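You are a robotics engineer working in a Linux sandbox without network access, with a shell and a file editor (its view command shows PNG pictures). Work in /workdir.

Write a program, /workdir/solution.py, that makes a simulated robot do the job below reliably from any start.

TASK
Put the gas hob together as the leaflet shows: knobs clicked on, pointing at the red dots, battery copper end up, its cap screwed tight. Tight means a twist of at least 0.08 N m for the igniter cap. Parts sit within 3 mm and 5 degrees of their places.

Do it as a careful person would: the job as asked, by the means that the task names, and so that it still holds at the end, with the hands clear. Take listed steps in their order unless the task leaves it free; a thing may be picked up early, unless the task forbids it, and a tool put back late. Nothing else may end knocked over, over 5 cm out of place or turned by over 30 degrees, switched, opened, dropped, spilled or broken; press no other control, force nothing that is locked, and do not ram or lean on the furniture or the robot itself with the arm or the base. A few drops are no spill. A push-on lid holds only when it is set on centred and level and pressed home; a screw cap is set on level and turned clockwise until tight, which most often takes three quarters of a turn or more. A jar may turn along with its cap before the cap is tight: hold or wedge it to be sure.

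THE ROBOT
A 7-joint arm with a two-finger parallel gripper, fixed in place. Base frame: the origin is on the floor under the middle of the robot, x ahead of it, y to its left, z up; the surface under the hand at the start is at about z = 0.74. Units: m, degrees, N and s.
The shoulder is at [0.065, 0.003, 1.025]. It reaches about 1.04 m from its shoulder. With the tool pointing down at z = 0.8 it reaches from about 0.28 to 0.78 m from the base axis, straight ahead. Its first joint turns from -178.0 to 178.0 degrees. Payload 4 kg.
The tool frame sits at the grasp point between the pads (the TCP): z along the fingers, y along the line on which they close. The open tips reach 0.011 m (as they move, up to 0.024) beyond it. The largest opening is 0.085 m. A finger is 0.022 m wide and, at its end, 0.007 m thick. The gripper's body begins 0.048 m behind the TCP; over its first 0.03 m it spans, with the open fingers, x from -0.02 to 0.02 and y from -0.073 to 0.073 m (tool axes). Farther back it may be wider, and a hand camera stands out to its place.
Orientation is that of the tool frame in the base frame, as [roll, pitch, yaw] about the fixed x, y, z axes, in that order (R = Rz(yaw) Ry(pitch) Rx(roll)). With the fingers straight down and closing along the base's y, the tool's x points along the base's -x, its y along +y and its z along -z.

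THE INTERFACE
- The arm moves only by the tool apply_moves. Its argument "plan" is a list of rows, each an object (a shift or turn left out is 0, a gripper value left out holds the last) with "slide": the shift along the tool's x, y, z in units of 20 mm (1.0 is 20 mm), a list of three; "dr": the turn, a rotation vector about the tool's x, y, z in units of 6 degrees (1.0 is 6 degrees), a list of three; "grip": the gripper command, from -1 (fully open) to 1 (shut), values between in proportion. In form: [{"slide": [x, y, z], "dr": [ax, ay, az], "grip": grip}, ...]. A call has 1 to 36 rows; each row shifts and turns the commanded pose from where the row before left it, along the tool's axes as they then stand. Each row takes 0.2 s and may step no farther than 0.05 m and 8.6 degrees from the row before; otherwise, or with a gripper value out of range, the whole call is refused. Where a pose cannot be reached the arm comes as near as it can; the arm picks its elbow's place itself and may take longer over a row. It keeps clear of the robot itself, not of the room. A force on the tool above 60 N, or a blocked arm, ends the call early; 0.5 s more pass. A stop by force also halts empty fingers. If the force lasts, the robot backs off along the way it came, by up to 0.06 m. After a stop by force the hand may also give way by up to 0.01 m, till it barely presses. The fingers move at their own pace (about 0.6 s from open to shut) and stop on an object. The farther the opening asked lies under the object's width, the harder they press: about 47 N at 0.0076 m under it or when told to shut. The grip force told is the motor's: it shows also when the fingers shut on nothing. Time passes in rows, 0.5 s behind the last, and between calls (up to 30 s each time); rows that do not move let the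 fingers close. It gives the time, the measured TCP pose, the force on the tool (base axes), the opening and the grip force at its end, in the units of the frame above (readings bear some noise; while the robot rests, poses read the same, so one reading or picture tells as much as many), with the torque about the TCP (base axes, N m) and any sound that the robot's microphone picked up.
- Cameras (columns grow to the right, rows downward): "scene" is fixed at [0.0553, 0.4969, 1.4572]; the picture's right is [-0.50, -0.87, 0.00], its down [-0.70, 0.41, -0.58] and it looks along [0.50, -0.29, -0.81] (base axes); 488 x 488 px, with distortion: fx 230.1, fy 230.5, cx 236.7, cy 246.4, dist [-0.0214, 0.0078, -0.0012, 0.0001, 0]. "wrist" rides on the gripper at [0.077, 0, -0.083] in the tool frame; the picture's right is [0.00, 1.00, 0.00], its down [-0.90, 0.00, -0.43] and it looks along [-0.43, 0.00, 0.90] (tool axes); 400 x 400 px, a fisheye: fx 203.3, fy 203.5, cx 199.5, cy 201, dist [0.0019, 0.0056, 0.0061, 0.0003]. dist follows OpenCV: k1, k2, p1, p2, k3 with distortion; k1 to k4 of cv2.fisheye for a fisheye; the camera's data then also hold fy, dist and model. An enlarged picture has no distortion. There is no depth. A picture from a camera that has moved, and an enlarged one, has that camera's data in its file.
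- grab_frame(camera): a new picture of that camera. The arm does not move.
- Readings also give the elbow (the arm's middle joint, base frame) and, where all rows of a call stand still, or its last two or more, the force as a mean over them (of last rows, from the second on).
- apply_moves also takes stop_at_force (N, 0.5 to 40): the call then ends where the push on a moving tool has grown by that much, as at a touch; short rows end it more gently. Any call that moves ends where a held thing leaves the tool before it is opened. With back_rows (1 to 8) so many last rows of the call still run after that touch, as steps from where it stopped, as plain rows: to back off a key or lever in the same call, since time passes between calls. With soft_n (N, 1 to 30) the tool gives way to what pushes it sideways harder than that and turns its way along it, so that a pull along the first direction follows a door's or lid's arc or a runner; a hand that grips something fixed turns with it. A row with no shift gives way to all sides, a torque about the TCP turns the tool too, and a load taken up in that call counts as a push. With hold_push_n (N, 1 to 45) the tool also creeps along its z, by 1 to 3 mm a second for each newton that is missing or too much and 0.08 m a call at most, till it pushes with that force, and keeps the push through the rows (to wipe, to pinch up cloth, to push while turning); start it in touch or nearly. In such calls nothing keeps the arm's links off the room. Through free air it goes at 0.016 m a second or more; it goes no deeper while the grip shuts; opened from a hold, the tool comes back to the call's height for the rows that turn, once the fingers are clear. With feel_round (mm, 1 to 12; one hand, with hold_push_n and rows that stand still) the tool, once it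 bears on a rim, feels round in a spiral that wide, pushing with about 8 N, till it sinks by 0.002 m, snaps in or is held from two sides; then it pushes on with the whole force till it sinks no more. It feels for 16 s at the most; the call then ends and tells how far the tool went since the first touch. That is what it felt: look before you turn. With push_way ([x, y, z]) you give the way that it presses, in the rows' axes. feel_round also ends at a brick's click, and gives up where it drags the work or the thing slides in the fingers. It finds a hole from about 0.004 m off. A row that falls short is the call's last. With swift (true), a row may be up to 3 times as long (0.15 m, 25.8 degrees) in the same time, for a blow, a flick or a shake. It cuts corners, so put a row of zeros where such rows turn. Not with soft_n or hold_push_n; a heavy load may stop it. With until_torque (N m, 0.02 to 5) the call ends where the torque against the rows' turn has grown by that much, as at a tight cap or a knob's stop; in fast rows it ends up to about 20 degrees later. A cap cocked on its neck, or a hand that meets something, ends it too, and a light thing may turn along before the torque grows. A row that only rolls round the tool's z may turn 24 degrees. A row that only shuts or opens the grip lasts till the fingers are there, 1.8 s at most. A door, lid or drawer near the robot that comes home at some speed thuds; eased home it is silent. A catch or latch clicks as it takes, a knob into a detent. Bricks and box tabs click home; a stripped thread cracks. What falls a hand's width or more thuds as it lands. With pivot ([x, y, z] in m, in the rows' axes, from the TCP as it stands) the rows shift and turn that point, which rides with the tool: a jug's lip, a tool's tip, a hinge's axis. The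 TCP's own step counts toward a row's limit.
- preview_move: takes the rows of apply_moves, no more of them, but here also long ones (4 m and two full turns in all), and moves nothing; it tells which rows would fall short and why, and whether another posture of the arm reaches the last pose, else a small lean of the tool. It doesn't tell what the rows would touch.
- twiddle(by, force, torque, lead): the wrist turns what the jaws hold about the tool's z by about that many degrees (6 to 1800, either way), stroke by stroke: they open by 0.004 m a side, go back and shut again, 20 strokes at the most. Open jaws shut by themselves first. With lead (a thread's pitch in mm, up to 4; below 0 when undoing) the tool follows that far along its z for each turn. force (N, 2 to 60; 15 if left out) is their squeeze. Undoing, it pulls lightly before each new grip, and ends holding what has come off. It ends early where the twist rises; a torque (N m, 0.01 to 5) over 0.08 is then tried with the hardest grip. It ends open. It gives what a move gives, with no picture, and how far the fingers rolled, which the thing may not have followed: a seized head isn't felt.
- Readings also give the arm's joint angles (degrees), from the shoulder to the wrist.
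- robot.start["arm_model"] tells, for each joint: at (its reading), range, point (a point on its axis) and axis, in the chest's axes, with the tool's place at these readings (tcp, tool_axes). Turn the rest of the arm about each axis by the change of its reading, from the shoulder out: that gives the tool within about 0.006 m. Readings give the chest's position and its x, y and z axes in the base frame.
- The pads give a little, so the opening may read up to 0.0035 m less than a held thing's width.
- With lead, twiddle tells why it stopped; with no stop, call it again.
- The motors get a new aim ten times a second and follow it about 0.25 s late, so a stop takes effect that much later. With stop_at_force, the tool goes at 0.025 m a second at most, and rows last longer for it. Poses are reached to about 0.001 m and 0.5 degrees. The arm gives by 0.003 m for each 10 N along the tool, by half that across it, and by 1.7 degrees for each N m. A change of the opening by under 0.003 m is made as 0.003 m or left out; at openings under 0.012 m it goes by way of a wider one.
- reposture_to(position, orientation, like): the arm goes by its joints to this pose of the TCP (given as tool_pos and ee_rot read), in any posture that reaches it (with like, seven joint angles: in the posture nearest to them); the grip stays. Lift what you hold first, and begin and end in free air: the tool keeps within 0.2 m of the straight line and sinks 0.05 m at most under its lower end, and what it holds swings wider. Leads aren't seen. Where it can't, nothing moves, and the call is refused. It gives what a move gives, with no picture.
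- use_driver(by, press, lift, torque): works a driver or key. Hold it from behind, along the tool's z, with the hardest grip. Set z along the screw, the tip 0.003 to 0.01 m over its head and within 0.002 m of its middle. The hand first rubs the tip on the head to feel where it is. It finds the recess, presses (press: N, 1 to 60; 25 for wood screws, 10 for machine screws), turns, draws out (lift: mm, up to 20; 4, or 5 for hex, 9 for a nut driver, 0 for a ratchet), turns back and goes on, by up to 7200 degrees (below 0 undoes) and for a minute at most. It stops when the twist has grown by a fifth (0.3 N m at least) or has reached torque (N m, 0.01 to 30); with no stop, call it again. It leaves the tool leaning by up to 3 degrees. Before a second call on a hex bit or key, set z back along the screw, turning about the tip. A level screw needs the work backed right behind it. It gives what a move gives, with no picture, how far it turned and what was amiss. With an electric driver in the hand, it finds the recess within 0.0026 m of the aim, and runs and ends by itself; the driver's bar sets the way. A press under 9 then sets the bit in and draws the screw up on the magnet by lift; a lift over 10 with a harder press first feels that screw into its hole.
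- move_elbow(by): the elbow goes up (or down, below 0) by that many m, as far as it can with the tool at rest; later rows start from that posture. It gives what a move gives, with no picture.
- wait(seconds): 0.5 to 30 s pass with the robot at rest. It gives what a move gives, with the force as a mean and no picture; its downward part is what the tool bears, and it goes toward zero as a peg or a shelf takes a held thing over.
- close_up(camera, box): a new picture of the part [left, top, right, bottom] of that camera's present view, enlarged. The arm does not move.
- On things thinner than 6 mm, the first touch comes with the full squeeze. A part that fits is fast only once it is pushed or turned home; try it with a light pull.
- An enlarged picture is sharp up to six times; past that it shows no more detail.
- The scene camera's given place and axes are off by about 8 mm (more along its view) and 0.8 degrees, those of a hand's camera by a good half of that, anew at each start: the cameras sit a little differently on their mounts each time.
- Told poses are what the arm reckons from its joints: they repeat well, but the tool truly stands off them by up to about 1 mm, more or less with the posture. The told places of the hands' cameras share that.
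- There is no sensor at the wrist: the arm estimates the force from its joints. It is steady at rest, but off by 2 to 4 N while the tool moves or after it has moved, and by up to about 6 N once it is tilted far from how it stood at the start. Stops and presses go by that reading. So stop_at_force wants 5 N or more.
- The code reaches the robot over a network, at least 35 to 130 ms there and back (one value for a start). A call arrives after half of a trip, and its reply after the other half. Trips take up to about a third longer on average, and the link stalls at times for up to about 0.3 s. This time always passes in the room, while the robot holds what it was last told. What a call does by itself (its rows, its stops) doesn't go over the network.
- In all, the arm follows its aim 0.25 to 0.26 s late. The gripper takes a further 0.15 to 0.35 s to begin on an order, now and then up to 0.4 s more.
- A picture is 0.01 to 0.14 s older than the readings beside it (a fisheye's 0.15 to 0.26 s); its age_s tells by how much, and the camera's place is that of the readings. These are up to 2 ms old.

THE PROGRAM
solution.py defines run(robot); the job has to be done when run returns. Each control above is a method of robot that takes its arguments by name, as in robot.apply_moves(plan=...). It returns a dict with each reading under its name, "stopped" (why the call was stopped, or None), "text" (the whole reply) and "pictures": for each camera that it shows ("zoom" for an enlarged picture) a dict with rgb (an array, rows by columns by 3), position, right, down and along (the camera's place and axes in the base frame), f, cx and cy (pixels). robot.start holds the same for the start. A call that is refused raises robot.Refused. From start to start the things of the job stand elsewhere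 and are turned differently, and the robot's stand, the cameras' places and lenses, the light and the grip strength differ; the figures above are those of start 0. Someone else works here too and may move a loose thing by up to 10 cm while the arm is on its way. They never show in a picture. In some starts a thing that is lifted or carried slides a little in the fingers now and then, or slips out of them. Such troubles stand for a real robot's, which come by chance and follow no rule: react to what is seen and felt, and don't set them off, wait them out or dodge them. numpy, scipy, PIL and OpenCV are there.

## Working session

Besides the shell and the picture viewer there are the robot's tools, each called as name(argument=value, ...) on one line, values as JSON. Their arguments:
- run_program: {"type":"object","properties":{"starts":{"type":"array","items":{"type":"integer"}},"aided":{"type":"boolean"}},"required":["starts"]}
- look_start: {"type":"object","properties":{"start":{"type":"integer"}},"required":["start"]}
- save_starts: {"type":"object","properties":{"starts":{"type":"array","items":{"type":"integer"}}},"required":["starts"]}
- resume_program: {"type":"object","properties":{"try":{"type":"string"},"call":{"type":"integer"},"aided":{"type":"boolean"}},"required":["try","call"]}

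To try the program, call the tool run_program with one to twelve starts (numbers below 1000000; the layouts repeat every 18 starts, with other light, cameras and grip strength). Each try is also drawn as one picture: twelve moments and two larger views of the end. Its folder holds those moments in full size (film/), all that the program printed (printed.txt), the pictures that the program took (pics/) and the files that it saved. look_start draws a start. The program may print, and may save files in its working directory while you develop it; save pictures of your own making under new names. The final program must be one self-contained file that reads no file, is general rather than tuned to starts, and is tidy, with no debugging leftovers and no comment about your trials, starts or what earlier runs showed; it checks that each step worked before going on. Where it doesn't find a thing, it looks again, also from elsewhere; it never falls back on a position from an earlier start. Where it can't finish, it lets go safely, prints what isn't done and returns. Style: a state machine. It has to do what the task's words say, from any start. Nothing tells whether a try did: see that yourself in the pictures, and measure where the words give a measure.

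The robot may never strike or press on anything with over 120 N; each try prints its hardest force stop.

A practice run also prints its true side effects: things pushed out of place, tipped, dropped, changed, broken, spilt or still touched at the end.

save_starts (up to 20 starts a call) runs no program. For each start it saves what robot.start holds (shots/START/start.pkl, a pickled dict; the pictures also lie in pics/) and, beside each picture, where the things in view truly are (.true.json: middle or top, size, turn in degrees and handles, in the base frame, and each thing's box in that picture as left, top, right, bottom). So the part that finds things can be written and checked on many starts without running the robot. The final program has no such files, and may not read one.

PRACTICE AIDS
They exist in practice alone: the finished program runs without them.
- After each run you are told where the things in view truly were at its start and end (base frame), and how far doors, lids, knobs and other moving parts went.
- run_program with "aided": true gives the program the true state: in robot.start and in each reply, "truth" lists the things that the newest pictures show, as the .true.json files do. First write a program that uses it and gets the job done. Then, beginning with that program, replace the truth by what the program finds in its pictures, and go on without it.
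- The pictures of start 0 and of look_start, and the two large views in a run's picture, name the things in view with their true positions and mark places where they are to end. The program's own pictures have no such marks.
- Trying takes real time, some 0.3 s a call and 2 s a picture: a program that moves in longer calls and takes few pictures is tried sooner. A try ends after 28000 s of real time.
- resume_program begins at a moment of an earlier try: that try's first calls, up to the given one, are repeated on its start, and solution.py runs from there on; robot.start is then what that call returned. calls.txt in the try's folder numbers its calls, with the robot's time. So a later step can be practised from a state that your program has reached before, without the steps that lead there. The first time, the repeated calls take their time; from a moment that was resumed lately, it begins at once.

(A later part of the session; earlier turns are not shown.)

```bash
cd /workdir && wc -l src/*.py && cat src/a_head.py src/b_shapes.py src/c_arm.py
```

```text
   93 src/a_head.py
  192 src/b_shapes.py
  154 src/c_arm.py
  256 src/d_vision.py
   29 src/dev_log.py
   39 src/dev_trace.py
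  225 src/e_parts.py
   94 src/f_plan.py
  163 src/g_scene.py
  381 src/h_job.py
 1626 total
"""Puts the gas hob together in the leaflet's order: crowns, caps, battery, igniter cap, knobs,
grates, trivet.

Every thing is modelled as a few prisms. The one model serves to find the thing in a picture, to
measure it on the table, in the fingers and in its place, and to keep the hand clear of it.
Lengths are in metres (the shapes in millimetres), angles in degrees, poses are 4 x 4 matrices.
"""
from collections import Counter, namedtuple
from copy import copy
from dataclasses import dataclass, replace
from enum import Enum
from functools import cached_property, lru_cache
from itertools import compress, product

import cv2
import numpy as np
from scipy import ndimage
from scipy.spatial.transform import Rotation

MM = 0.001
TABLE_Z = 0.740
PLATE_Z = 0.810


# ---------------------------------------------------------------- poses

def about(axis, degrees):
    """The rotation matrix for a turn about "x", "y" or "z"."""
    c, s = np.cos(np.radians(degrees)), np.sin(np.radians(degrees))
    return np.array({"x": [[1, 0, 0], [0, c, -s], [0, s, c]],
                     "y": [[c, 0, s], [0, 1, 0], [-s, 0, c]],
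                     "z": [[c, -s, 0], [s, c, 0], [0, 0, 1]]}[axis])


def pose(position=(0, 0, 0), rotation=np.eye(3)):
    matrix = np.eye(4)
    matrix[:3, :3], matrix[:3, 3] = rotation, position
    return matrix


def upright(x, y, z, yaw=0.0):
    return pose((x, y, z), about("z", yaw))


def inverse(frame):
    return pose(-frame[:3, 3] @ frame[:3, :3], frame[:3, :3].T)


def transform(frame, points):
    return np.asarray(points) @ frame[:3, :3].T + frame[:3, 3]


def nudged(frame, change):
    """The pose shifted by change[:3] and turned by the vector change[3:] (radians), base axes."""
    turn = Rotation.from_rotvec(change[3:]).as_matrix()
    return pose(frame[:3, 3] + change[:3], turn @ frame[:3, :3])


def raised(frame, height):
    return pose((0, 0, height)) @ frame


def at_height(frame, z):
    return raised(frame, z - frame[2, 3])


def yaw_of(frame):
    return np.degrees(np.arctan2(frame[1, 0], frame[0, 0]))


def tilt_of(frame):
    return np.degrees(np.arccos(np.clip(frame[2, 2], -1, 1)))


def wrap(degrees, period=360):
    return (degrees + period / 2) % period - period / 2


def apart(a, b):
    """The level distance between two poses."""
    return np.linalg.norm(a[:2, 3] - b[:2, 3])


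def turn_between(a, b):
    """The rotation vector (degrees, in a's axes) that turns pose a into pose b."""
    return Rotation.from_matrix(a[:3, :3].T @ b[:3, :3]).as_rotvec(degrees=True)


def between(a, b, share):
    turn = Rotation.from_rotvec(turn_between(a, b) * share, degrees=True).as_matrix()
    return pose(a[:3, 3] + (b[:3, 3] - a[:3, 3]) * share, a[:3, :3] @ turn)


# ---------------------------------------------------------------- shapes

RING = np.array([about("z", angle)[0] for angle in range(0, 360, 20)])


def disc(radius, z0, z1, x=0, y=0, bore=None):
    """An upright cylinder, or a ring if it has a bore (millimetres)."""
    return (x, y, (z0 + z1) / 2, 0, 0, (z1 - z0) / 2, radius, radius - bore if bore else 1e6, 0)


def circle(radius, z, x=0, y=0):
    return disc(radius, z, z, x, y)


def block(x0, x1, y0, y1, z0, z1, yaw=0):
    """A box (millimetres), turned by yaw about the body's z."""
    x, y, _ = about("z", yaw) @ [(x0 + x1) / 2, (y0 + y1) / 2, 0]
    return (x, y, (z0 + z1) / 2, abs(x1 - x0) / 2, abs(y1 - y0) / 2, (z1 - z0) / 2, 0, 1e6, yaw)


class Body:
    """A rigid shape made of discs and blocks, with points along its level edges."""

    def __init__(self, prisms, marks=None, spacing=2.0, plain=False, sides=None):
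        """The marks, where given, are the prisms whose edges show in pictures. Of a plain body only
        the outline shows. The sides are those of a disc so tall that they show as lines.
        """
        table = np.array(prisms, float)
        self.middle, self.half = table[:, 0:3] * MM, table[:, 3:6] * MM
        self.radius, self.wall = table[:, 6] * MM, table[:, 7] * MM
        self.cos, self.sin = np.cos(np.radians(table[:, 8])), np.sin(np.radians(table[:, 8]))
        outlines = [self._outline(prism, spacing) for prism in marks or prisms]
        outlines += [self._sides(sides, spacing)] if sides else []
        self.edges, self.tangents, self.normals = (np.concatenate(part) for part in zip(*outlines))
        self.plain, self.frame = plain, None
        self.height = (self.middle[:, 2] + self.half[:, 2]).max()
        self.span = (np.hypot(*self.middle[:, :2].T) + np.hypot(*self.half[:, :2].T)
                     + self.radius).max()

    @staticmethod
    def _outline(prism, spacing):
        x, y, z, half_x, half_y, half_z, radius, wall, yaw = prism
        points, tangents = [], []
        for r in [r for r in (radius, radius - wall) if r > 0]:
            count = max(16, int(2 * np.pi * r / spacing))
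            for angle in np.arange(count) * 2 * np.pi / count:
                points.append((r * np.cos(angle), r * np.sin(angle), 0))
                tangents.append((-np.sin(angle), np.cos(angle), 0))
        if not radius:
            corners = np.array([(1, 1, 0), (-1, 1, 0), (-1, -1, 0), (1, -1, 0)]) * (half_x, half_y, 0)
            for a, b in zip(corners, np.roll(corners, 1, axis=0)):
                length = np.linalg.norm(b - a)
                count = max(2, int(length / spacing))
                points += [a + (b - a) * (i + 0.5) / count for i in range(count)]
                tangents += [(b - a) / length] * count
        levels = sorted({z - half_z, z + half_z})
        points = [transform(upright(x, y, level, yaw), points) for level in levels]
        tangents = np.tile(tangents @ about("z", yaw).T, (len(levels), 1))
        return np.concatenate(points) * MM, tangents, np.zeros_like(tangents)

    @staticmethod
    def _sides(prism, spacing):
        z, half_z, radius = prism[2], prism[5], prism[6]
        levels = np.arange(z - half_z + spacing, z + half_z, spacing)
        points = np.array([point + (0, 0, level) for level in levels for point in radius * RING])
        return points * MM, np.tile((0, 0, 1.0), (len(points), 1)), np.tile(RING, (len(levels), 1))

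    def resting(self, rotation, middle):
        """The pose in which the body, so turned, rests on z = 0 with a point of it over the origin."""
        x, y, _ = rotation @ middle
        return pose((-x, -y, -(self.edges @ rotation[2]).min()), rotation)

    def laid(self, frame):
        """The same shape, lying in that pose."""
        body = copy(self)
        body.frame, body.edges = frame, transform(frame, self.edges)
        body.tangents, body.normals = self.tangents @ frame[:3, :3].T, self.normals @ frame[:3, :3].T
        body.height, body.span = body.edges[:, 2].max(), np.hypot(*body.edges[:, :2].T).max()
        return body

    def distance(self, points):
        """How far the points (in the body's frame) lie outside of it; below zero inside."""
        if self.frame is not None:
            points = transform(inverse(self.frame), points)
        offset = points[..., None, :] - self.middle
        dx = np.abs(offset[..., 0] * self.cos + offset[..., 1] * self.sin) - self.half[:, 0]
        dy = np.abs(offset[..., 1] * self.cos - offset[..., 0] * self.sin) - self.half[:, 1]
        side = (np.hypot(np.maximum(dx, 0), np.maximum(dy, 0))
                + np.minimum(np.maximum(dx, dy), 0) - self.radius)
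        side = np.maximum(side, -side - self.wall)
        up = np.abs(offset[..., 2]) - self.half[:, 2]
        return (np.hypot(np.maximum(side, 0), np.maximum(up, 0))
                + np.minimum(np.maximum(side, up), 0)).min(axis=-1)


Placed = namedtuple("Placed", "body pose")


def distance_to(things, points):
    """The distance of each point (base frame) to the nearest of the things."""
    nearest = np.full(points.shape[:-1], 1.0)
    for thing in things:
        local = transform(inverse(thing.pose), points)
        near = np.linalg.norm(local, axis=-1) < thing.body.span + thing.body.height + 0.04
        nearest[near] = np.minimum(nearest[near], thing.body.distance(local[near]))
    return nearest


# The hob's frame: the middle of its top plate, x to the back, y away from the knobs.
BURNERS = (("large", -73, 145), ("medium", 73, 145), ("medium", 73, -55), ("small", -73, -55))
CROWN_RADIUS = {"large": 30, "medium": 26, "small": 21}
SPINDLES = tuple((x, -205) for x in (61, 0, -61, -122))
TUBE = (122, -205)
GRATE_MIDDLES = ((0, 145), (0, -55))
FEET = tuple(product((-141, 141), (-91, 91)))


def hob_body():
    prisms, marks = [block(-160, 160, -250, 250, -70, 0), disc(10.4, 0, 12, *TUBE, bore=7.6)], []
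    for size, x, y in BURNERS:
        r = CROWN_RADIUS[size]
        pin = (r + 7) / np.sqrt(2)
        prisms += [disc(r + 2, 0, 10, x, y, bore=r - 7.3), disc(2.5, 0, 19, x + pin, y - pin)]
        marks += [circle(r + 22, 0.3, x, y), circle(r + 2, 10, x, y)]
    for x, y in SPINDLES:
        prisms += [disc(3, 0, 13, x, y), disc(12.1, 0, 1, x, y)]
        marks += [circle(12.1, 1, x, y), circle(2.85, 0.2, x, y - 26.1)]
    cups = [disc(7.5, 0, 5, x + dx, y + dy, bore=4.7) for (x, y), (dx, dy) in product(GRATE_MIDDLES, FEET)]
    return Body(prisms + cups, [*marks, *cups, disc(10.4, 0, 12, *TUBE)], 2.5)


def grate_body():
    bars = [block(-143.5, 143.5, y - 3, y + 3, 34, 42) for y in (-90.5, 90.5)]
    bars += [block(x - 3, x + 3, -88, 88, 34, 42) for x in (-140.5, 0, 140.5)]
    for side in (-1, 1):
        bars += [block(x - 3, x + 3, side * 23, side * 88, 34, 42) for x in (-73, 73)]
        bars += [block(side * a, side * b, -3, 3, 34, 42) for a, b in ((3, 50), (96, 138))]
    return Body(bars + [disc(3.5, 0, 34, x, y) for x, y in FEET], spacing=5.0, plain=True)


def trivet_body():
    plate = [disc(50, 7, 12, bore=43.9), disc(28, 7, 12, bore=16.8)]
    plate += [block(28, 44, -2.5, 2.5, 7, 12, yaw) for yaw in range(0, 360, 60)]
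    return Body([*plate, disc(22, 0, 7, bore=16.8)], [*plate, circle(22, 0)], 2.5)


def crown_body(r):
    bore = r - 11.65
    return Body([disc(r, 12, 19, bore=r - 6.6), disc(r, 8, 12, bore=bore), disc(r - 8, 0, 8, bore=bore)],
                [disc(r, 8.3, 19), circle(r - 5.6, 19), circle(r - 6.6, 18), disc(bore, 0, 12), circle(r - 8, 0)])


def cap_body(r):
    return Body([disc(r, 6, 12.7), disc(r - 1.6, 6, 14), disc(r - 9, 0, 6)],
                [disc(r, 7.3, 12.7), circle(r - 1.6, 14), circle(r - 9, 0)], 1.5)


def battery_body():
    return Body([disc(7, 0.3, 35.8), disc(7, 35.8, 48.4), circle(2.8, 50.2)],
                spacing=1.0, sides=disc(7, 1, 48))


def igniter_cap_body():
    return Body([disc(15, 0.5, 29.3), disc(8.1, 30, 33)], spacing=1.5, sides=disc(15, 1, 29))


def knob_body():
    return Body([disc(17, 0.2, 6.6), block(-15.7, 15.7, -6, 6, 7, 22.7), block(3, 15, -1.3, 1.3, 23, 23),
                 circle(4, 0)], spacing=1.0)


def tip_reach(opening):
    """How far the fingertips reach beyond the TCP: they swing on 57 mm links."""
    return np.sqrt(0.05715 ** 2 - (opening / 2 - 0.0064) ** 2) - 0.0333


@lru_cache(maxsize=None)
def hand_body(opening_mm):
    """The gripper with its cameras and the wrist, in the tool frame."""
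    gap, tip = opening_mm / 2, tip_reach(opening_mm * MM) / MM
    prisms = [block(-37, 37, -50, 50, -140, -78), block(-55, -37, -20, 20, -120, -80),
              block(30, 90, -47, 47, -170, -135), disc(46, -350, -140)]
    for side in (-1, 1):
        for half_x, inner, outer, back, front in (
                (11, gap, gap + 7, tip - 12, tip), (11, gap, gap + 11, tip - 24, tip - 12),
                (11, gap, gap + 16, tip - 38, tip - 24), (14, gap, gap + 26, tip - 46, tip - 38),
                (19, 0.7 * gap, gap + 29, -48, tip - 44), (20, 0.3 * gap, 55 + 0.43 * gap, -78, -48)):
            prisms.append(block(-half_x, half_x, side * inner, side * outer, back, front))
    return Body(prisms + [block(60, 90, -16, 16, -120, -86)], spacing=6.0)


HOB = hob_body()


# ---------------------------------------------------------------- the arm

SHOULDER = np.array([0.06, 0.0, 1.025])
UPPER_ARM, FOREARM, WRIST_TO_TCP = 0.4208, 0.3143, 0.3095
WIDE_OPEN = 0.085


def attitude(heading, lean=0.0):
    """Fingers down, the camera toward the heading; a lean swings the fingertips that way too."""
    return about("z", heading) @ np.diag([1.0, -1.0, -1.0]) @ about("y", lean)


def heading_of(tool):
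    return np.degrees(np.arctan2(tool[0, 1], -tool[1, 1]))


def lean_of(tool):
    return np.degrees(np.arctan2(tool[2, 0], -tool[2, 2]))


def bearing_of(point):
    return np.degrees(np.arctan2(point[1] - SHOULDER[1], point[0] - SHOULDER[0]))


def joints_for(tool):
    """The joint angles for a tool pose with the elbow up, or None if it is out of reach."""
    wrist = tool[:3, 3] - WRIST_TO_TCP * tool[:3, 2] - SHOULDER
    bend = (wrist @ wrist - UPPER_ARM ** 2 - FOREARM ** 2) / (2 * UPPER_ARM * FOREARM)
    if abs(bend) > 1:
        return None
    elbow = np.arccos(bend)
    shoulder = (np.arctan2(np.hypot(*wrist[:2]), wrist[2])
                - np.arctan2(FOREARM * np.sin(elbow), UPPER_ARM + FOREARM * bend))
    swing, shoulder, elbow = np.degrees([np.arctan2(wrist[1], wrist[0]), shoulder, elbow])
    hand = (about("z", swing) @ about("y", shoulder + elbow)).T @ tool[:3, :3] @ about("z", 180)
    twist, nod, roll = np.degrees([np.arctan2(hand[1, 2], hand[0, 2]), np.arccos(hand[2, 2]),
                                   np.arctan2(hand[2, 1], -hand[2, 0])])
    return np.array([swing, shoulder, 0.0, elbow, -twist, nod, -roll])


def within_reach(tool):
    """Whether the arm takes this pose with room to spare in every joint."""
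    angles = joints_for(tool)
    return (angles is not None and angles[1] > -5 and 22 < angles[3] < 141
            and abs(angles[4]) < 120 and 12 < angles[5] < 113 and abs(angles[6]) < 150)


def straight(start, end, step=0.035):
    """The poses of a straight move, one for each row."""
    count = max(np.linalg.norm(end[:3, 3] - start[:3, 3]) / step,
                np.linalg.norm(turn_between(start, end)) / 8, 1)
    count = int(np.ceil(count))
    return [between(start, end, (row + 1) / count) for row in range(count)]


def round_the_shoulder(start, end):
    """The poses of a swing round the shoulder. It draws in early and reaches out late."""
    def polar(tool):
        bearing = bearing_of(tool[:3, 3])
        return np.array([bearing, wrap(heading_of(tool) - bearing), tool[2, 3], lean_of(tool),
                         np.linalg.norm(tool[:2, 3] - SHOULDER[:2])])

    a, b = polar(start), polar(end)
    poses = []
    for share in np.linspace(0, 1, 201)[1:-1]:
        outward = share ** 4 if b[4] > a[4] else 1 - (1 - share) ** 4
        bearing, heading, z, lean, radius = a + (b - a) * [share, share, share, outward, outward]
        x, y, _ = SHOULDER + about("z", bearing) @ [radius, 0, 0]
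        poses.append(pose((x, y, z), attitude(bearing + heading, lean)))
    kept = [start]
    for tool, following in zip(poses, poses[1:] + [end]):
        if len(straight(kept[-1], following)) > 1:
            kept.append(tool)
    return kept[1:] + [end]


class Arm:
    """The robot's controls in terms of poses, with its newest readings.

    Rows count from the commanded pose, which isn't told; "aim" keeps track of it.
    """

    def __init__(self, robot):
        self.robot = robot
        self.asked_opening = WIDE_OPEN
        self.heard = ""
        self._note(robot.start)

    def _note(self, reply, aim=None):
        turn = Rotation.from_euler("xyz", reply["ee_rot"], degrees=True)
        self.pose = pose(reply["tool_pos"], turn.as_matrix())
        self.opening = reply["gripper_width"]
        self.joints = np.array(reply["joint angles"])
        self.stopped = reply["stopped"] or ""
        self.heard += f" {reply.get('heard', '')}"
        self.aim = between(aim, self.pose, 0.3) if aim is not None and self.is_at(aim, 3 * MM) else self.pose

    def is_at(self, tool, tolerance):
        return (np.linalg.norm((tool - self.pose)[:3, 3]) < tolerance
                and np.linalg.norm(turn_between(tool, self.pose)) < tolerance / MM)

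    def follow(self, waypoints, step=0.035, rest=2, **options):
        """Goes straight from pose to pose. Tells whether it got through without a stop."""
        path = [self.aim]
        for waypoint in waypoints:
            if not np.allclose(waypoint, path[-1]):
                path += straight(path[-1], waypoint, step)
        path += [path[-1]] * rest
        rows = [{"slide": ((b - a)[:3, 3] @ a[:3, :3] / 0.02).tolist(),
                 "dr": (turn_between(a, b) / 6).tolist(),
                 "grip": 1 - 2 * self.asked_opening / WIDE_OPEN} for a, b in zip(path, path[1:])]
        for first in range(0, len(rows), 36):
            end = path[min(first + 36, len(rows))]
            self._note(self.robot.apply_moves(plan=rows[first:first + 36], **options), end)
            if self.stopped or not self.is_at(end, 10 * MM):
                return False
        return True

    def travel(self, goal, height=PLATE_Z + 0.1):
        """Rises to the height, swings over and comes down on the goal."""
        def straightened(tool):
            plumb = pose(tool[:3, 3], attitude(heading_of(tool)))
            return plumb if abs(lean_of(tool)) > 25 and within_reach(plumb) else tool

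        start, end = (at_height(tool, max(tool[2, 3], height)) for tool in (self.aim, goal))
        swing = round_the_shoulder(straightened(start), straightened(end))
        return self.follow([start, straightened(start), *swing, end, goal])

    def rise(self, height):
        return self.follow([raised(self.aim, height)], step=0.015)

    def lower(self, goal):
        """Lines up over the goal and comes down gently. Tells whether it got there untouched."""
        return self.follow([at_height(goal, self.aim[2, 3]), goal], 4 * MM, 0, stop_at_force=6)

    def press(self, force, way=(), **options):
        """Pushes straight down: on the spot, or while it follows a way."""
        self.follow(way, 4 * MM, 0 if way else 12, hold_push_n=force, push_way=(-self.aim[2, :3]).tolist(), **options)

    def set_opening(self, opening):
        self.asked_opening = float(np.clip(opening, 0, WIDE_OPEN))
        self.follow([], rest=3)

    def twiddle(self, **options):
        self._note(self.robot.twiddle(**options))
        self.asked_opening = self.opening

    def reposture(self, tool):
        """Goes to the pose by the joints, with the elbow up."""
        angles = Rotation.from_matrix(tool[:3, :3]).as_euler("xyz", degrees=True)
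        self._note(self.robot.reposture_to(position=tool[:3, 3].tolist(), orientation=angles.tolist(),
                                           like=joints_for(tool).tolist()), tool)
```

```bash
cd /workdir && cat src/d_vision.py src/e_parts.py
```

```text
# ---------------------------------------------------------------- seeing

FAINTEST_EDGE = 0.02
Fit = namedtuple("Fit", "pose support shown mount_change")


def edge_field(rgb):
    """For each pixel the squared colour slope as a complex number, so that its sign drops out.

    Changes of tint count more than changes of brightness, which shadows also make.
    """
    smooth, level = cv2.GaussianBlur(rgb, (0, 0), 1), cv2.GaussianBlur(rgb, (0, 0), 5) + 20
    slope = (cv2.Sobel(smooth, -1, 1, 0) + 1j * cv2.Sobel(smooth, -1, 0, 1)) / (8 * level)
    grey = slope.mean(axis=2)
    return grey ** 2 + 9 * ((slope - grey[..., None]) ** 2).mean(axis=2)


def sample(image, pixels):
    """The image's values at a 2-d array of pixels, each given as column + 1j * row."""
    if np.iscomplexobj(image):
        return sample(image.real, pixels) + 1j * sample(image.imag, pixels)
    return cv2.remap(np.ascontiguousarray(image, np.float32), pixels.real.astype(np.float32),
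                     pixels.imag.astype(np.float32), cv2.INTER_CUBIC, None, cv2.BORDER_REPLICATE)


class View:
    """An enlarged picture of the hand's camera, and where camera and hand were."""

    def __init__(self, picture, camera, hand):
        self.rgb = np.asarray(picture["rgb"], np.float32)
        self.focal, self.centre = picture["f"], complex(picture["cx"], picture["cy"])
        self.camera, self.hand = camera, hand
        self.field = edge_field(self.rgb)

    @cached_property
    def soft_field(self):
        """The edges, all made equally strong and then blurred, for a coarse search."""
        even = self.field / (abs(self.field) + 4 * FAINTEST_EDGE ** 2)
        return cv2.GaussianBlur(even.real, (0, 0), 3) + 1j * cv2.GaussianBlur(even.imag, (0, 0), 3)

    def project(self, points, mount_change=np.eye(4)):
        local = transform(inverse(self.camera @ mount_change), points)
        depth = np.maximum(local[..., 2], MM)
        return self.centre + self.focal * (local[..., 0] + 1j * local[..., 1]) / depth

    def contains(self, pixels):
        rows, columns = self.field.shape
        return (abs(pixels.real - columns / 2) < columns / 2 - 4) & (abs(pixels.imag - rows / 2) < rows / 2 - 4)

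    def pixel_size(self, point):
        return max(transform(inverse(self.camera), point)[2], 0.05) / self.focal

    def sees(self, points, things, margin):
        """Whether the way from each point to the camera stays clear of the things."""
        toward = self.camera[:3, 3] - points
        lengths = np.linalg.norm(toward, axis=1, keepdims=True)
        near_point = np.minimum(np.r_[0.8, 1.6, 2.5:30:2, 30:130:4] * MM, lengths - 0.03)
        near_fingers = np.maximum(lengths - np.r_[90:130:4] * MM, 0.8 * MM)
        shares = np.hstack([near_point, near_fingers]) / lengths
        return distance_to(things, points[:, None] + toward[:, None] * shares[..., None]).min(axis=1) > margin

    def edges_of(self, thing, others=()):
        """The numbers of the thing's edge points that show, and their share of all that could."""
        body = thing.body
        sight = body.edges - transform(inverse(thing.pose), self.camera[:3, 3])
        sight /= np.linalg.norm(sight, axis=1, keepdims=True)
        slant = np.linalg.norm(np.cross(sight, body.tangents), axis=1)
        grazed = abs((sight * body.normals).sum(axis=1)) < slant * np.sin(np.pi / len(RING))
        sharp = np.flatnonzero((slant > 0.3) & grazed)
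        points = transform(thing.pose, body.edges)
        framed = sharp[self.contains(self.project(points[sharp]))]
        chosen = framed[::len(framed) // 500 + 1]
        if body.plain:
            chosen = chosen[body.distance(body.edges[chosen] + 2 * MM * sight[chosen]) > -0.1 * MM]
        facing = chosen[self.sees(points[chosen], [thing], -0.15 * MM)]
        shown = facing[self.sees(points[facing], [self.hand, *others], 0.7 * MM)]
        return shown, len(framed) / len(sharp) * len(shown) / max(len(facing), 1)

    def outline(self, thing, chosen, mount_change=np.eye(4)):
        """The pixels of the chosen edge points, and the edges' unit normals there."""
        points, tangents = thing.body.edges[chosen], thing.body.tangents[chosen]
        pixels = self.project(transform(thing.pose, points), mount_change)
        along = self.project(transform(thing.pose, points + tangents * 0.1 * MM), mount_change) - pixels
        return pixels, 1j * along / np.maximum(abs(along), 1e-9)

    def nearest_edges(self, pixels, normals, reach):
        """How far along each normal (pixels) a like-directed edge lies; nan where none does."""
        offsets = np.linspace(-reach, reach, 2 * int(2 * reach) + 1)
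        field = sample(self.field, pixels[:, None] + normals[:, None] * offsets)
        strength = np.sqrt(np.maximum((field * normals[:, None].conj() ** 2).real, 0))
        left, middle, right = strength[:, :-2], strength[:, 1:-1], strength[:, 2:]
        peaks = (middle >= left) & (middle > right) & (middle > FAINTEST_EDGE)
        best = np.argmax(peaks * np.sqrt(middle) * (1 - 0.6 * abs(offsets[1:-1]) / reach), axis=1)
        left, middle, right, found = (a[np.arange(len(best)), best] for a in (left, middle, right, peaks))
        between_samples = (right - left) / np.maximum(4 * middle - 2 * left - 2 * right, 1e-9)
        return np.where(found, offsets[best + 1] + between_samples * (offsets[1] - offsets[0]), np.nan)

    def colours_at(self, points):
        pixels = self.project(points)
        return sample(self.rgb, pixels.reshape(len(pixels), -1)).reshape(*pixels.shape, 3)


def freedom(shift=0.0, lift=0.0, tilt=0.0, yaw=0.0):
    """How far a pose may be off, as six spreads (given in millimetres and degrees)."""
    return np.r_[np.array([shift, shift, lift]) * MM, np.radians([tilt, tilt, yaw])]


def align(views, thing, spread, others=(), reach=3 * MM, mount_spread=np.zeros(6), axes=np.eye(3)):
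    """Moves a thing's model (and, if it is free, the camera's mount) onto the pictures' edges.

    The spread counts along the axes. The support is the share of the shown edge points that have
    an edge at their place in the end.
    """
    spreads = np.r_[spread, mount_spread]
    free = np.eye(12)[spreads > 0]
    state = np.zeros(len(free))
    chosen, shown = zip(*(view.edges_of(thing, others) for view in views))
    pairs = [(view, points) for view, points in zip(views, chosen) if len(points) > 10]
    if not pairs:
        return Fit(thing.pose, 0.0, 0.0, np.eye(4))
    sizes = [view.pixel_size(transform(thing.pose, thing.body.edges[points]).mean(axis=0))
             for view, points in pairs]
    noise = np.concatenate([np.full(len(points), max(0.25 * MM / size, 0.5))
                            for (_, points), size in zip(pairs, sizes)])

    def poses(state):
        change = state @ free * spreads
        return nudged(thing.pose, np.r_[axes @ change[:3], axes @ change[3:6]]), nudged(np.eye(4), change[6:])

    def outlines(state):
        moved, mount_change = poses(state)
        return [view.outline(Placed(thing.body, moved), points, mount_change) for view, points in pairs]

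    def gaps(outlines, reach):
        return np.concatenate([view.nearest_edges(*outline, max(reach / size, 2.0)) for (view, _),
                               outline, size in zip(pairs, outlines, sizes)]) / noise

    for reach in np.geomspace(reach, 0.7 * MM, 6):
        now = outlines(state)
        wanted = gaps(now, reach)
        found = np.isfinite(wanted)
        pixels, normals = np.concatenate(now, axis=1)
        moves = [np.concatenate(outlines(state + step), axis=1)[0] - pixels for step in 0.01 * np.eye(len(free))]
        slopes = ((np.array(moves) * normals.conj()).real / (0.01 * noise)).T[found]
        step = np.zeros(len(free))
        for softness in (reach / (0.7 * MM) * 2.0 ** -np.arange(3)).clip(min=1.0).repeat(2):
            weights = 20 * len(pairs) / len(noise) / (1 + ((wanted[found] - slopes @ step) / softness) ** 2)
            step = np.linalg.solve(slopes.T * weights @ slopes + np.eye(len(free)),
                                   slopes.T * weights @ wanted[found] - state)
        state += step
    moved, mount_change = poses(state)
    return Fit(moved, np.mean(abs(gaps(outlines(state), 0.7 * MM)) < 2), max(shown), mount_change)


def candidates(view, body, face, period, window, half_width, least_score):
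    """Upright poses round the window's pose at which the edges of the body's face stand out.

    The face is the height of a level face; its edges repeat after the period (0: it is round).
    """
    top = window[:3, 3] + (0, 0, face)
    pitch = max(view.pixel_size(top), body.span / 70, half_width / (150 if period else 280), 0.5 * MM)
    steps = np.arange(-half_width, half_width, pitch)
    grid = top + np.stack([*np.meshgrid(steps, steps), np.zeros((len(steps),) * 2)], axis=-1)
    pixels = view.project(grid)
    framed = view.contains(pixels).astype(np.float32)
    fineness = pitch / view.pixel_size(top)
    field = edge_field(sample(cv2.GaussianBlur(view.rgb, (0, 0), 0.4 * fineness), pixels).clip(0))
    field *= framed / (abs(field) + 4 * FAINTEST_EDGE ** 2)

    on_face = abs(body.edges[:, 2] - face) < 1.8 * MM
    points, tangents = (array[on_face, :2] @ (1, 1j) for array in (body.edges, body.tangents))
    radius = int(abs(points).max() / pitch) + 2
    yaws = np.arange(0, period, np.degrees(2 / radius)) if period else [0.0]
    best, best_yaw = np.zeros(framed.shape), np.zeros(framed.shape)
    for yaw in yaws:
        turn = np.exp(1j * np.radians(yaw))
        cells = tuple(np.rint(part + radius).astype(int) for part in
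                      ((points * turn / pitch).imag, (points * turn / pitch).real))
        stencil = np.zeros((2 * radius + 1,) * 2, np.complex64)
        np.add.at(stencil, cells, -(tangents * turn) ** 2)
        real, imaginary, seen = (cv2.filter2D(a, -1, b, borderType=cv2.BORDER_CONSTANT) for a, b in (
            (field.real, stencil.real), (field.imag, stencil.imag), (framed, abs(stencil))))
        score = (real + imaginary) / np.maximum(seen, 0.7 * abs(stencil).sum())
        best_yaw[score > best] = yaw
        best = np.maximum(best, score)
    peaks = np.argwhere((best == ndimage.maximum_filter(best, 5)) & (best > least_score))
    peaks = sorted(map(tuple, peaks), key=lambda cell: -best[cell])
    return [upright(*grid[cell][:2], window[2, 3], best_yaw[cell]) for cell in peaks[:40]]


def best_shift(views, thing, shifts):
    """The shift that lays the thing's outline best on the pictures' edges, as (score, pose)."""
    middle, scores = thing.pose[:3, 3], np.zeros(len(shifts))
    for view in views:
        chosen, _ = view.edges_of(thing)
        if len(chosen):
            pixels, normals = view.outline(thing, chosen[::len(chosen) // 80 + 1])
            moves = view.project(middle + shifts) - view.project(middle)
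            scores += (sample(view.soft_field, pixels + moves[:, None]) * normals.conj() ** 2).real.mean(axis=1)
    return scores.max(), pose(shifts[scores.argmax()]) @ thing.pose


def patches(view, window, half_width, ground, known):
    """The middle of each sharp-edged patch round the window's pose that is neither ground nor a known thing."""
    def in_the_open(cells):
        cells = cells.copy()
        for points, row in zip(grid + (0, 0, 2 * MM), cells):
            if row.any():
                row[row] = view.sees(points[row], [view.hand, *known], 2 * MM)
        return cells

    steps = np.arange(-half_width, half_width, 2 * MM)
    grid = window[:3, 3] + np.stack([*np.meshgrid(steps, steps), np.zeros((len(steps),) * 2)], axis=-1)
    pixels = view.project(grid)
    on_ground = view.contains(pixels) & (distance_to([ground], grid) < MM)
    bare = in_the_open(on_ground & (np.indices(on_ground.shape) % 5 == 0).all(axis=0))
    if not bare.any():
        return []
    colours = sample(view.rgb, pixels) + 10
    brightness = colours.sum(axis=-1)
    tints = colours / brightness[..., None]
    odd = in_the_open(on_ground & ((np.linalg.norm(tints - np.median(tints[bare], axis=0), axis=-1) > 0.06)
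                                   | (brightness < 0.35 * np.median(brightness[bare]))))
    odd = ndimage.binary_opening(ndimage.binary_fill_holes(ndimage.binary_closing(odd)), np.ones((4, 4)))
    rims = odd & ~ndimage.binary_erosion(odd)
    sharpness = ndimage.maximum_filter(np.sqrt(abs(sample(view.field, pixels))), 3)
    labels, count = ndimage.label(odd)
    return [grid[cells].mean(axis=0) for cells in (labels == label + 1 for label in range(count))
            if cells.sum() > 30 and np.median(sharpness[cells & rims]) > 4 * FAINTEST_EDGE]


class Eye:
    """The hand's camera."""

    def __init__(self, robot, arm):
        self.robot, self.arm = robot, arm
        self.lens = robot.start["pictures"]["wrist"]
        axes = np.column_stack([self.lens[axis] for axis in ("right", "down", "along")])
        self.mount = inverse(arm.pose) @ pose(self.lens["position"], Rotation.from_matrix(axes).as_matrix())

    def look(self, *spots):
        """An enlarged picture that takes in the spots, each a point and a level radius round it."""
        camera = self.arm.pose @ self.mount
        local = transform(inverse(camera), np.concatenate([point + radius * RING for point, radius in spots]))
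        aside = np.maximum(np.hypot(*local[:, :2].T), 1e-9)
        pixels = (self.lens["f"] * local[:, :2] * (np.arctan2(aside, local[:, 2]) / aside)[:, None]
                  + (self.lens["cx"], self.lens["cy"]))
        size = len(self.lens["rgb"])
        low, high = pixels.min(axis=0).clip(0, size), pixels.max(axis=0).clip(0, size)
        half = max((high - low).max() / 2, size / 12)
        middle = ((low + high) / 2).clip(half, size - half)
        reply = self.robot.close_up(camera="wrist", box=[int(v) for v in (*middle - half, *middle + half)])
        hand = Placed(hand_body(round(self.arm.opening / MM)), self.arm.pose)
        return View(reply["pictures"]["zoom"], camera, hand)


# ---------------------------------------------------------------- the parts

@dataclass(frozen=True)
class Paint:
    """The colour of a ring (millimetres) on top of a part, in terms that the light leaves alone.

    Warmth is red against blue, redness is red against green.
    """
    radius: float
    z: float
    warmth: tuple = (-1, 1)
    redness: tuple = (-1, 1)

    def share(self, view, where):
        """How much of the ring has its colour."""
        red, green, blue = view.colours_at(transform(where, (self.radius * RING + (0, 0, self.z)) * MM)).T
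        return min(np.mean((low < value) & (value < high)) for value, (low, high) in (
            ((red - blue) / (red + blue + 20), self.warmth), ((red - green) / (red + green + 20), self.redness)))


@dataclass(frozen=True)
class Pinch:
    """A way to take a part, in its own frame (millimetres). The fingers close across the yaw.

    A leaning pad stands on one corner; where it meets the part, its end has risen by "rise".
    """
    width: float
    tip_z: float
    rise: float
    spare: float = 16      # how much wider than the part the fingers open
    yaw: float = 0
    back: float = 0        # how far behind the part's middle they close
    leans: tuple = (0, 10, -10, 20, -20, 30, -30, 35, 40, 45, 50)
    cost: float = 0        # how much less it is liked than the part's best pinch
    drop: float = 0        # how far over its place the part is when the fingertips meet the seat

    def grasp(self, lean):
        """The tool's pose in the part's frame."""
        axes, side = attitude(0, lean), -1 if lean < 0 else 1
        behind = side * min(11, self.rise / np.tan(np.radians(max(abs(lean), 1))))
        corner = np.array([-self.back - behind, 0, self.tip_z]) * MM
        tcp = corner - axes @ (-side * 11 * MM, 0, tip_reach(self.width * MM))
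        return upright(0, 0, 0, self.yaw) @ pose(tcp, axes)


@dataclass(frozen=True)
class Waist:
    """Where a fallen part is taken: across its axis, at a height of its own frame (millimetres)."""
    z: float
    width: float
    settles: float = 0     # the greatest tilt from which the part settles upright by itself


@dataclass(frozen=True, eq=False)
class Kind:
    name: str
    body: Body
    face: float            # the height of the face by which it is found (millimetres)
    period: int            # the turn after which it is the same again; 0 if it is round
    least_support: float
    paint: Paint
    pinches: tuple
    waist: Waist = None
    heavy: bool = False
    righting: float = 0    # for a fallen part, the turn about y that sets it up

    def turns(self, frame):
        """The poses that are as good as this one."""
        return [frame @ upright(0, 0, 0, yaw) for yaw in range(0, 360, self.period or 15)]


GREY = (-0.2, 0.2)
CROWNS = {size: Kind(f"{size} crown", crown_body(r), 19, 0, 0.68, Paint(r - 3, 19, (0.15, 1)),
                     (Pinch(2 * r, 4.5, 2.4, drop=3.5), Pinch(2 * r, 10.5, 2.4, cost=5)),
                     Waist(13.5, 2 * r, 68))
          for size, r in CROWN_RADIUS.items()}
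CAPS = {size: Kind(f"{size} cap", cap_body(r + 1), 13.3, 0, 0.58, Paint(r - 4, 14, GREY),
                   (Pinch(2 * r + 2, 3.5, 2, drop=2.8), Pinch(2 * r + 2, 7.5, 2, cost=5)),
                   Waist(10, 2 * r + 2, 68))
        for size, r in CROWN_RADIUS.items()}
BATTERY = Kind("battery", battery_body(), 49.3, 0, 0.72, Paint(5, 46, (0.35, 1), (0.15, 0.4)),
               (Pinch(14, 27, 2, spare=20, drop=10), Pinch(14, 39, 2, spare=20, cost=5)), Waist(25, 14))
IGNITER_CAP = Kind("igniter cap", igniter_cap_body(), 31.2, 0, 0.65, Paint(4, 33, redness=(0.35, 1)),
                   (Pinch(30, 9, 6), Pinch(30, 19, 3, cost=4)), Waist(16, 30))
KNOB = Kind("knob", knob_body(), 6.6, 360, 0.55, Paint(5, 23, GREY),
            tuple(Pinch(width, tip_z, rise, yaw=yaw, cost=cost + more)
                  for width, yaw, cost in ((12, 0, 0), (12, 180, 0), (31.4, 90, 8), (31.4, 270, 8))
                  for tip_z, rise, more in ((9, 4, 0), (14, 2, 5))),
            Waist(3.5, 34, 45))
GRATE = Kind("grate", grate_body(), 42, 180, 0.62, Paint(0.5, 42, GREY),
             (*(Pinch(30, 22, 3, spare=20, yaw=yaw, leans=(0,)) for yaw in (45, 135)),
              *(Pinch(6, 22, 4, spare=24, yaw=yaw, back=20, leans=(10, 20, 30, 40)) for yaw in (0, 90))),
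             heavy=True)
TRIVET = Kind("trivet", trivet_body(), 12, 60, 0.6, Paint(22, 12, GREY),
              (Pinch(56, 2, 2, spare=7, drop=5), Pinch(56, 4.5, 3, spare=7, cost=3, drop=2.5)))


@dataclass(eq=False)
class Part:
    kind: Kind
    pose: np.ndarray
    quality: float = 1.0

    @property
    def body(self):
        return self.kind.body

    def overlaps(self, other):
        return apart(self.pose, other.pose) < 0.8 * sum(min(part.body.span, 0.1) for part in (self, other))


class Fastening(Enum):
    """How a part is made fast. The value is the most that the hand may lean for it."""
    NONE, CLICK, SCREW = 40, 20, 0


@dataclass(frozen=True)
class Step:
    """One part's place in the hob's frame. Heights count from there (millimetres)."""
    kind: Kind
    x: float
    y: float
    z: float
    entry: float           # the height at which the part first meets its seat
    yaw: float = 0
    fastening: Fastening = Fastening.NONE
    rest: float = 0        # the height at which it rests until it is fastened

    def seat(self, hob):
        return hob @ upright(self.x * MM, self.y * MM, self.z * MM, self.yaw)


STEPS = (*(Step(CROWNS[size], x, y, 2, entry=8) for size, x, y in BURNERS),
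         *(Step(CAPS[size], x, y, 14.7, entry=6) for size, x, y in BURNERS),
         Step(BATTERY, *TUBE, -25, entry=37),
         Step(IGNITER_CAP, *TUBE, 1, entry=10.6, fastening=Fastening.SCREW, rest=5.1),
         *(Step(KNOB, x, y, 2.0, entry=10, yaw=-90, fastening=Fastening.CLICK, rest=1.1) for x, y in SPINDLES),
         *(Step(GRATE, x, y, 0, entry=5) for x, y in GRATE_MIDDLES),
         Step(TRIVET, *BURNERS[-1][1:], 34.3, entry=7, yaw=30))


def along_the_pointer(view, knob):
    """The knob's pose turned to where its white pointer shows, or None if none does."""
    shifts = np.array([(x, y, 0) for x, y in product(range(-2, 3), repeat=2)]) * MM
    turned = [knob @ upright(0, 0, 0, yaw) for yaw in range(0, 360, 6)]
    stripes = np.array([[(x, y, 23) for x in (5, 7, 9, 11, 13)] for y in (-3.8, 0, 3.8)]) * MM
    points = shifts[:, None, None, None] + [transform(frame, stripes) for frame in turned]
    left, pointer, right = np.moveaxis(view.colours_at(points)[..., 2], 2, 0)
    contrast = ((pointer - np.maximum(left, right)) / (pointer + 20)).mean(axis=-1)
    shift, turn = np.unravel_index(contrast.argmax(), contrast.shape)
    return pose(shifts[shift]) @ turned[turn] if contrast.max() > 0.45 else None


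def recognise(view, kind, window, half_width, others):
    """The upright parts of a kind that show round the window's pose, on its level."""
    guesses = candidates(view, kind.body, kind.face * MM, kind.period % 360, window, half_width, 0.25)
    guesses = [guess for guess in guesses if kind.paint.share(view, guess) > 0.7][:12]
    if kind is KNOB:
        guesses = [along_the_pointer(view, guess) for guess in guesses]
    fits = [align([view], Part(kind, guess), freedom(3, yaw=4), others)
            for guess in guesses if guess is not None]
    return [Part(kind, fit.pose, fit.support * min(fit.shown / 0.9, 1)) for fit in fits
            if fit.shown > 0.6 and fit.support > kind.least_support]


def recognise_in_any_pose(views, kind, spot, others):
    """The part of a kind that lies in whatever way round the spot, on its level or over it; or None."""
    def merit(fit):
        return fit.support + 0.15 * max(kind.paint.share(view, fit.pose) for view in views)

    body = kind.body
    shifts = np.array(list(product(range(-24, 25, 3), range(-24, 25, 3), range(0, 45, 4)))) * MM
    rotations = [about("z", yaw) @ about("y", tilt) @ about("z", roll - yaw)
                 for tilt in range(0, 181 if kind.waist else 16, 15)
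                 for yaw in range(0, 360, round(15 / max(np.sin(np.radians(tilt)), 0.01)))
                 for roll in np.arange(0, min(kind.period, 180) or 1, np.degrees(9 * MM / body.span))]
    guesses = [best_shift(views, Placed(body, pose(spot) @ body.resting(rotation, (0, 0, body.height / 2))), shifts)
               for rotation in rotations]
    fits = [align(views, Placed(body, guess), freedom(3, 3, 8, 8), others, 4 * MM)
            for _, guess in sorted(guesses, key=lambda guess: -guess[0])[:40]]
    fits = [fit for fit in fits if fit.support * fit.shown > 0.52
            and abs(distance_to(others, transform(fit.pose, body.edges)).min()) < 6 * MM]
    if not fits:
        return None
    frame = settled(body, max(fits, key=merit).pose, others)
    if tilt_of(frame) > 15 and kind.waist:
        return fallen(kind, frame)
    frame = along_the_pointer(views[0], frame) if kind is KNOB else frame
    return None if frame is None else Part(kind, frame)


def settled(body, frame, others):
    """A measured pose made level and put on the table or the plate, if it nearly is so and nothing lies under it."""
    axis, middle = frame[:3, 2], pose((0, 0, body.height / 2))
    level = nudged(frame @ middle, np.r_[0, 0, 0, np.cross(axis, (0, 0, np.sign(axis[2])))]) @ inverse(middle)
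    for guess in [level] * bool(abs(wrap(tilt_of(frame), 180)) < 15) + [frame]:
        foot = transform(guess, body.edges)[:, 2].min()
        guess = raised(guess, sum(z - foot for z in (TABLE_Z, PLATE_Z) if abs(z - foot) < 6 * MM))
        if distance_to(others, transform(guess, body.edges)).min() > -1.5 * MM:
            return guess
    return frame


def fallen(kind, frame):
    """A part that lies in this pose, as a kind of its own whose top has tipped over toward -x.

    What can't be turned up at once is first laid on its side.
    """
    waist, tipped = kind.waist, tilt_of(frame)
    upside_down = tipped > 175
    across = frame[:2, 1] if upside_down else -frame[:2, 2]
    middle = transform(frame, (0, 0, waist.z * MM))
    foot = transform(frame, kind.body.edges)[:, 2].min()
    base = upright(*middle[:2], foot, np.degrees(np.arctan2(across[1], across[0])))
    tip_z = max((middle[2] - foot) / MM - 7, 1.5)
    pinches = (Pinch(waist.width, tip_z, 0, leans=range(-30, 67, 4)), Pinch(waist.width, tip_z, 0, yaw=180))
    if abs(tipped - 90) < 8 and kind.body.height > waist.width * MM:
        pinches += tuple(Pinch(kind.body.height / MM, tip_z, 2, yaw=yaw, back=back, cost=4 + back)
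                         for yaw, back in product((90, 270), (0, 7)))
    righting = max(tipped - waist.settles, min(tipped, 50))
    return Part(replace(kind, body=kind.body.laid(inverse(base) @ frame), pinches=pinches, least_support=0.55,
                        period=kind.period // 2 if upside_down else 360,
                        righting=righting if righting < 115 else 70), base, quality=0.8)
```

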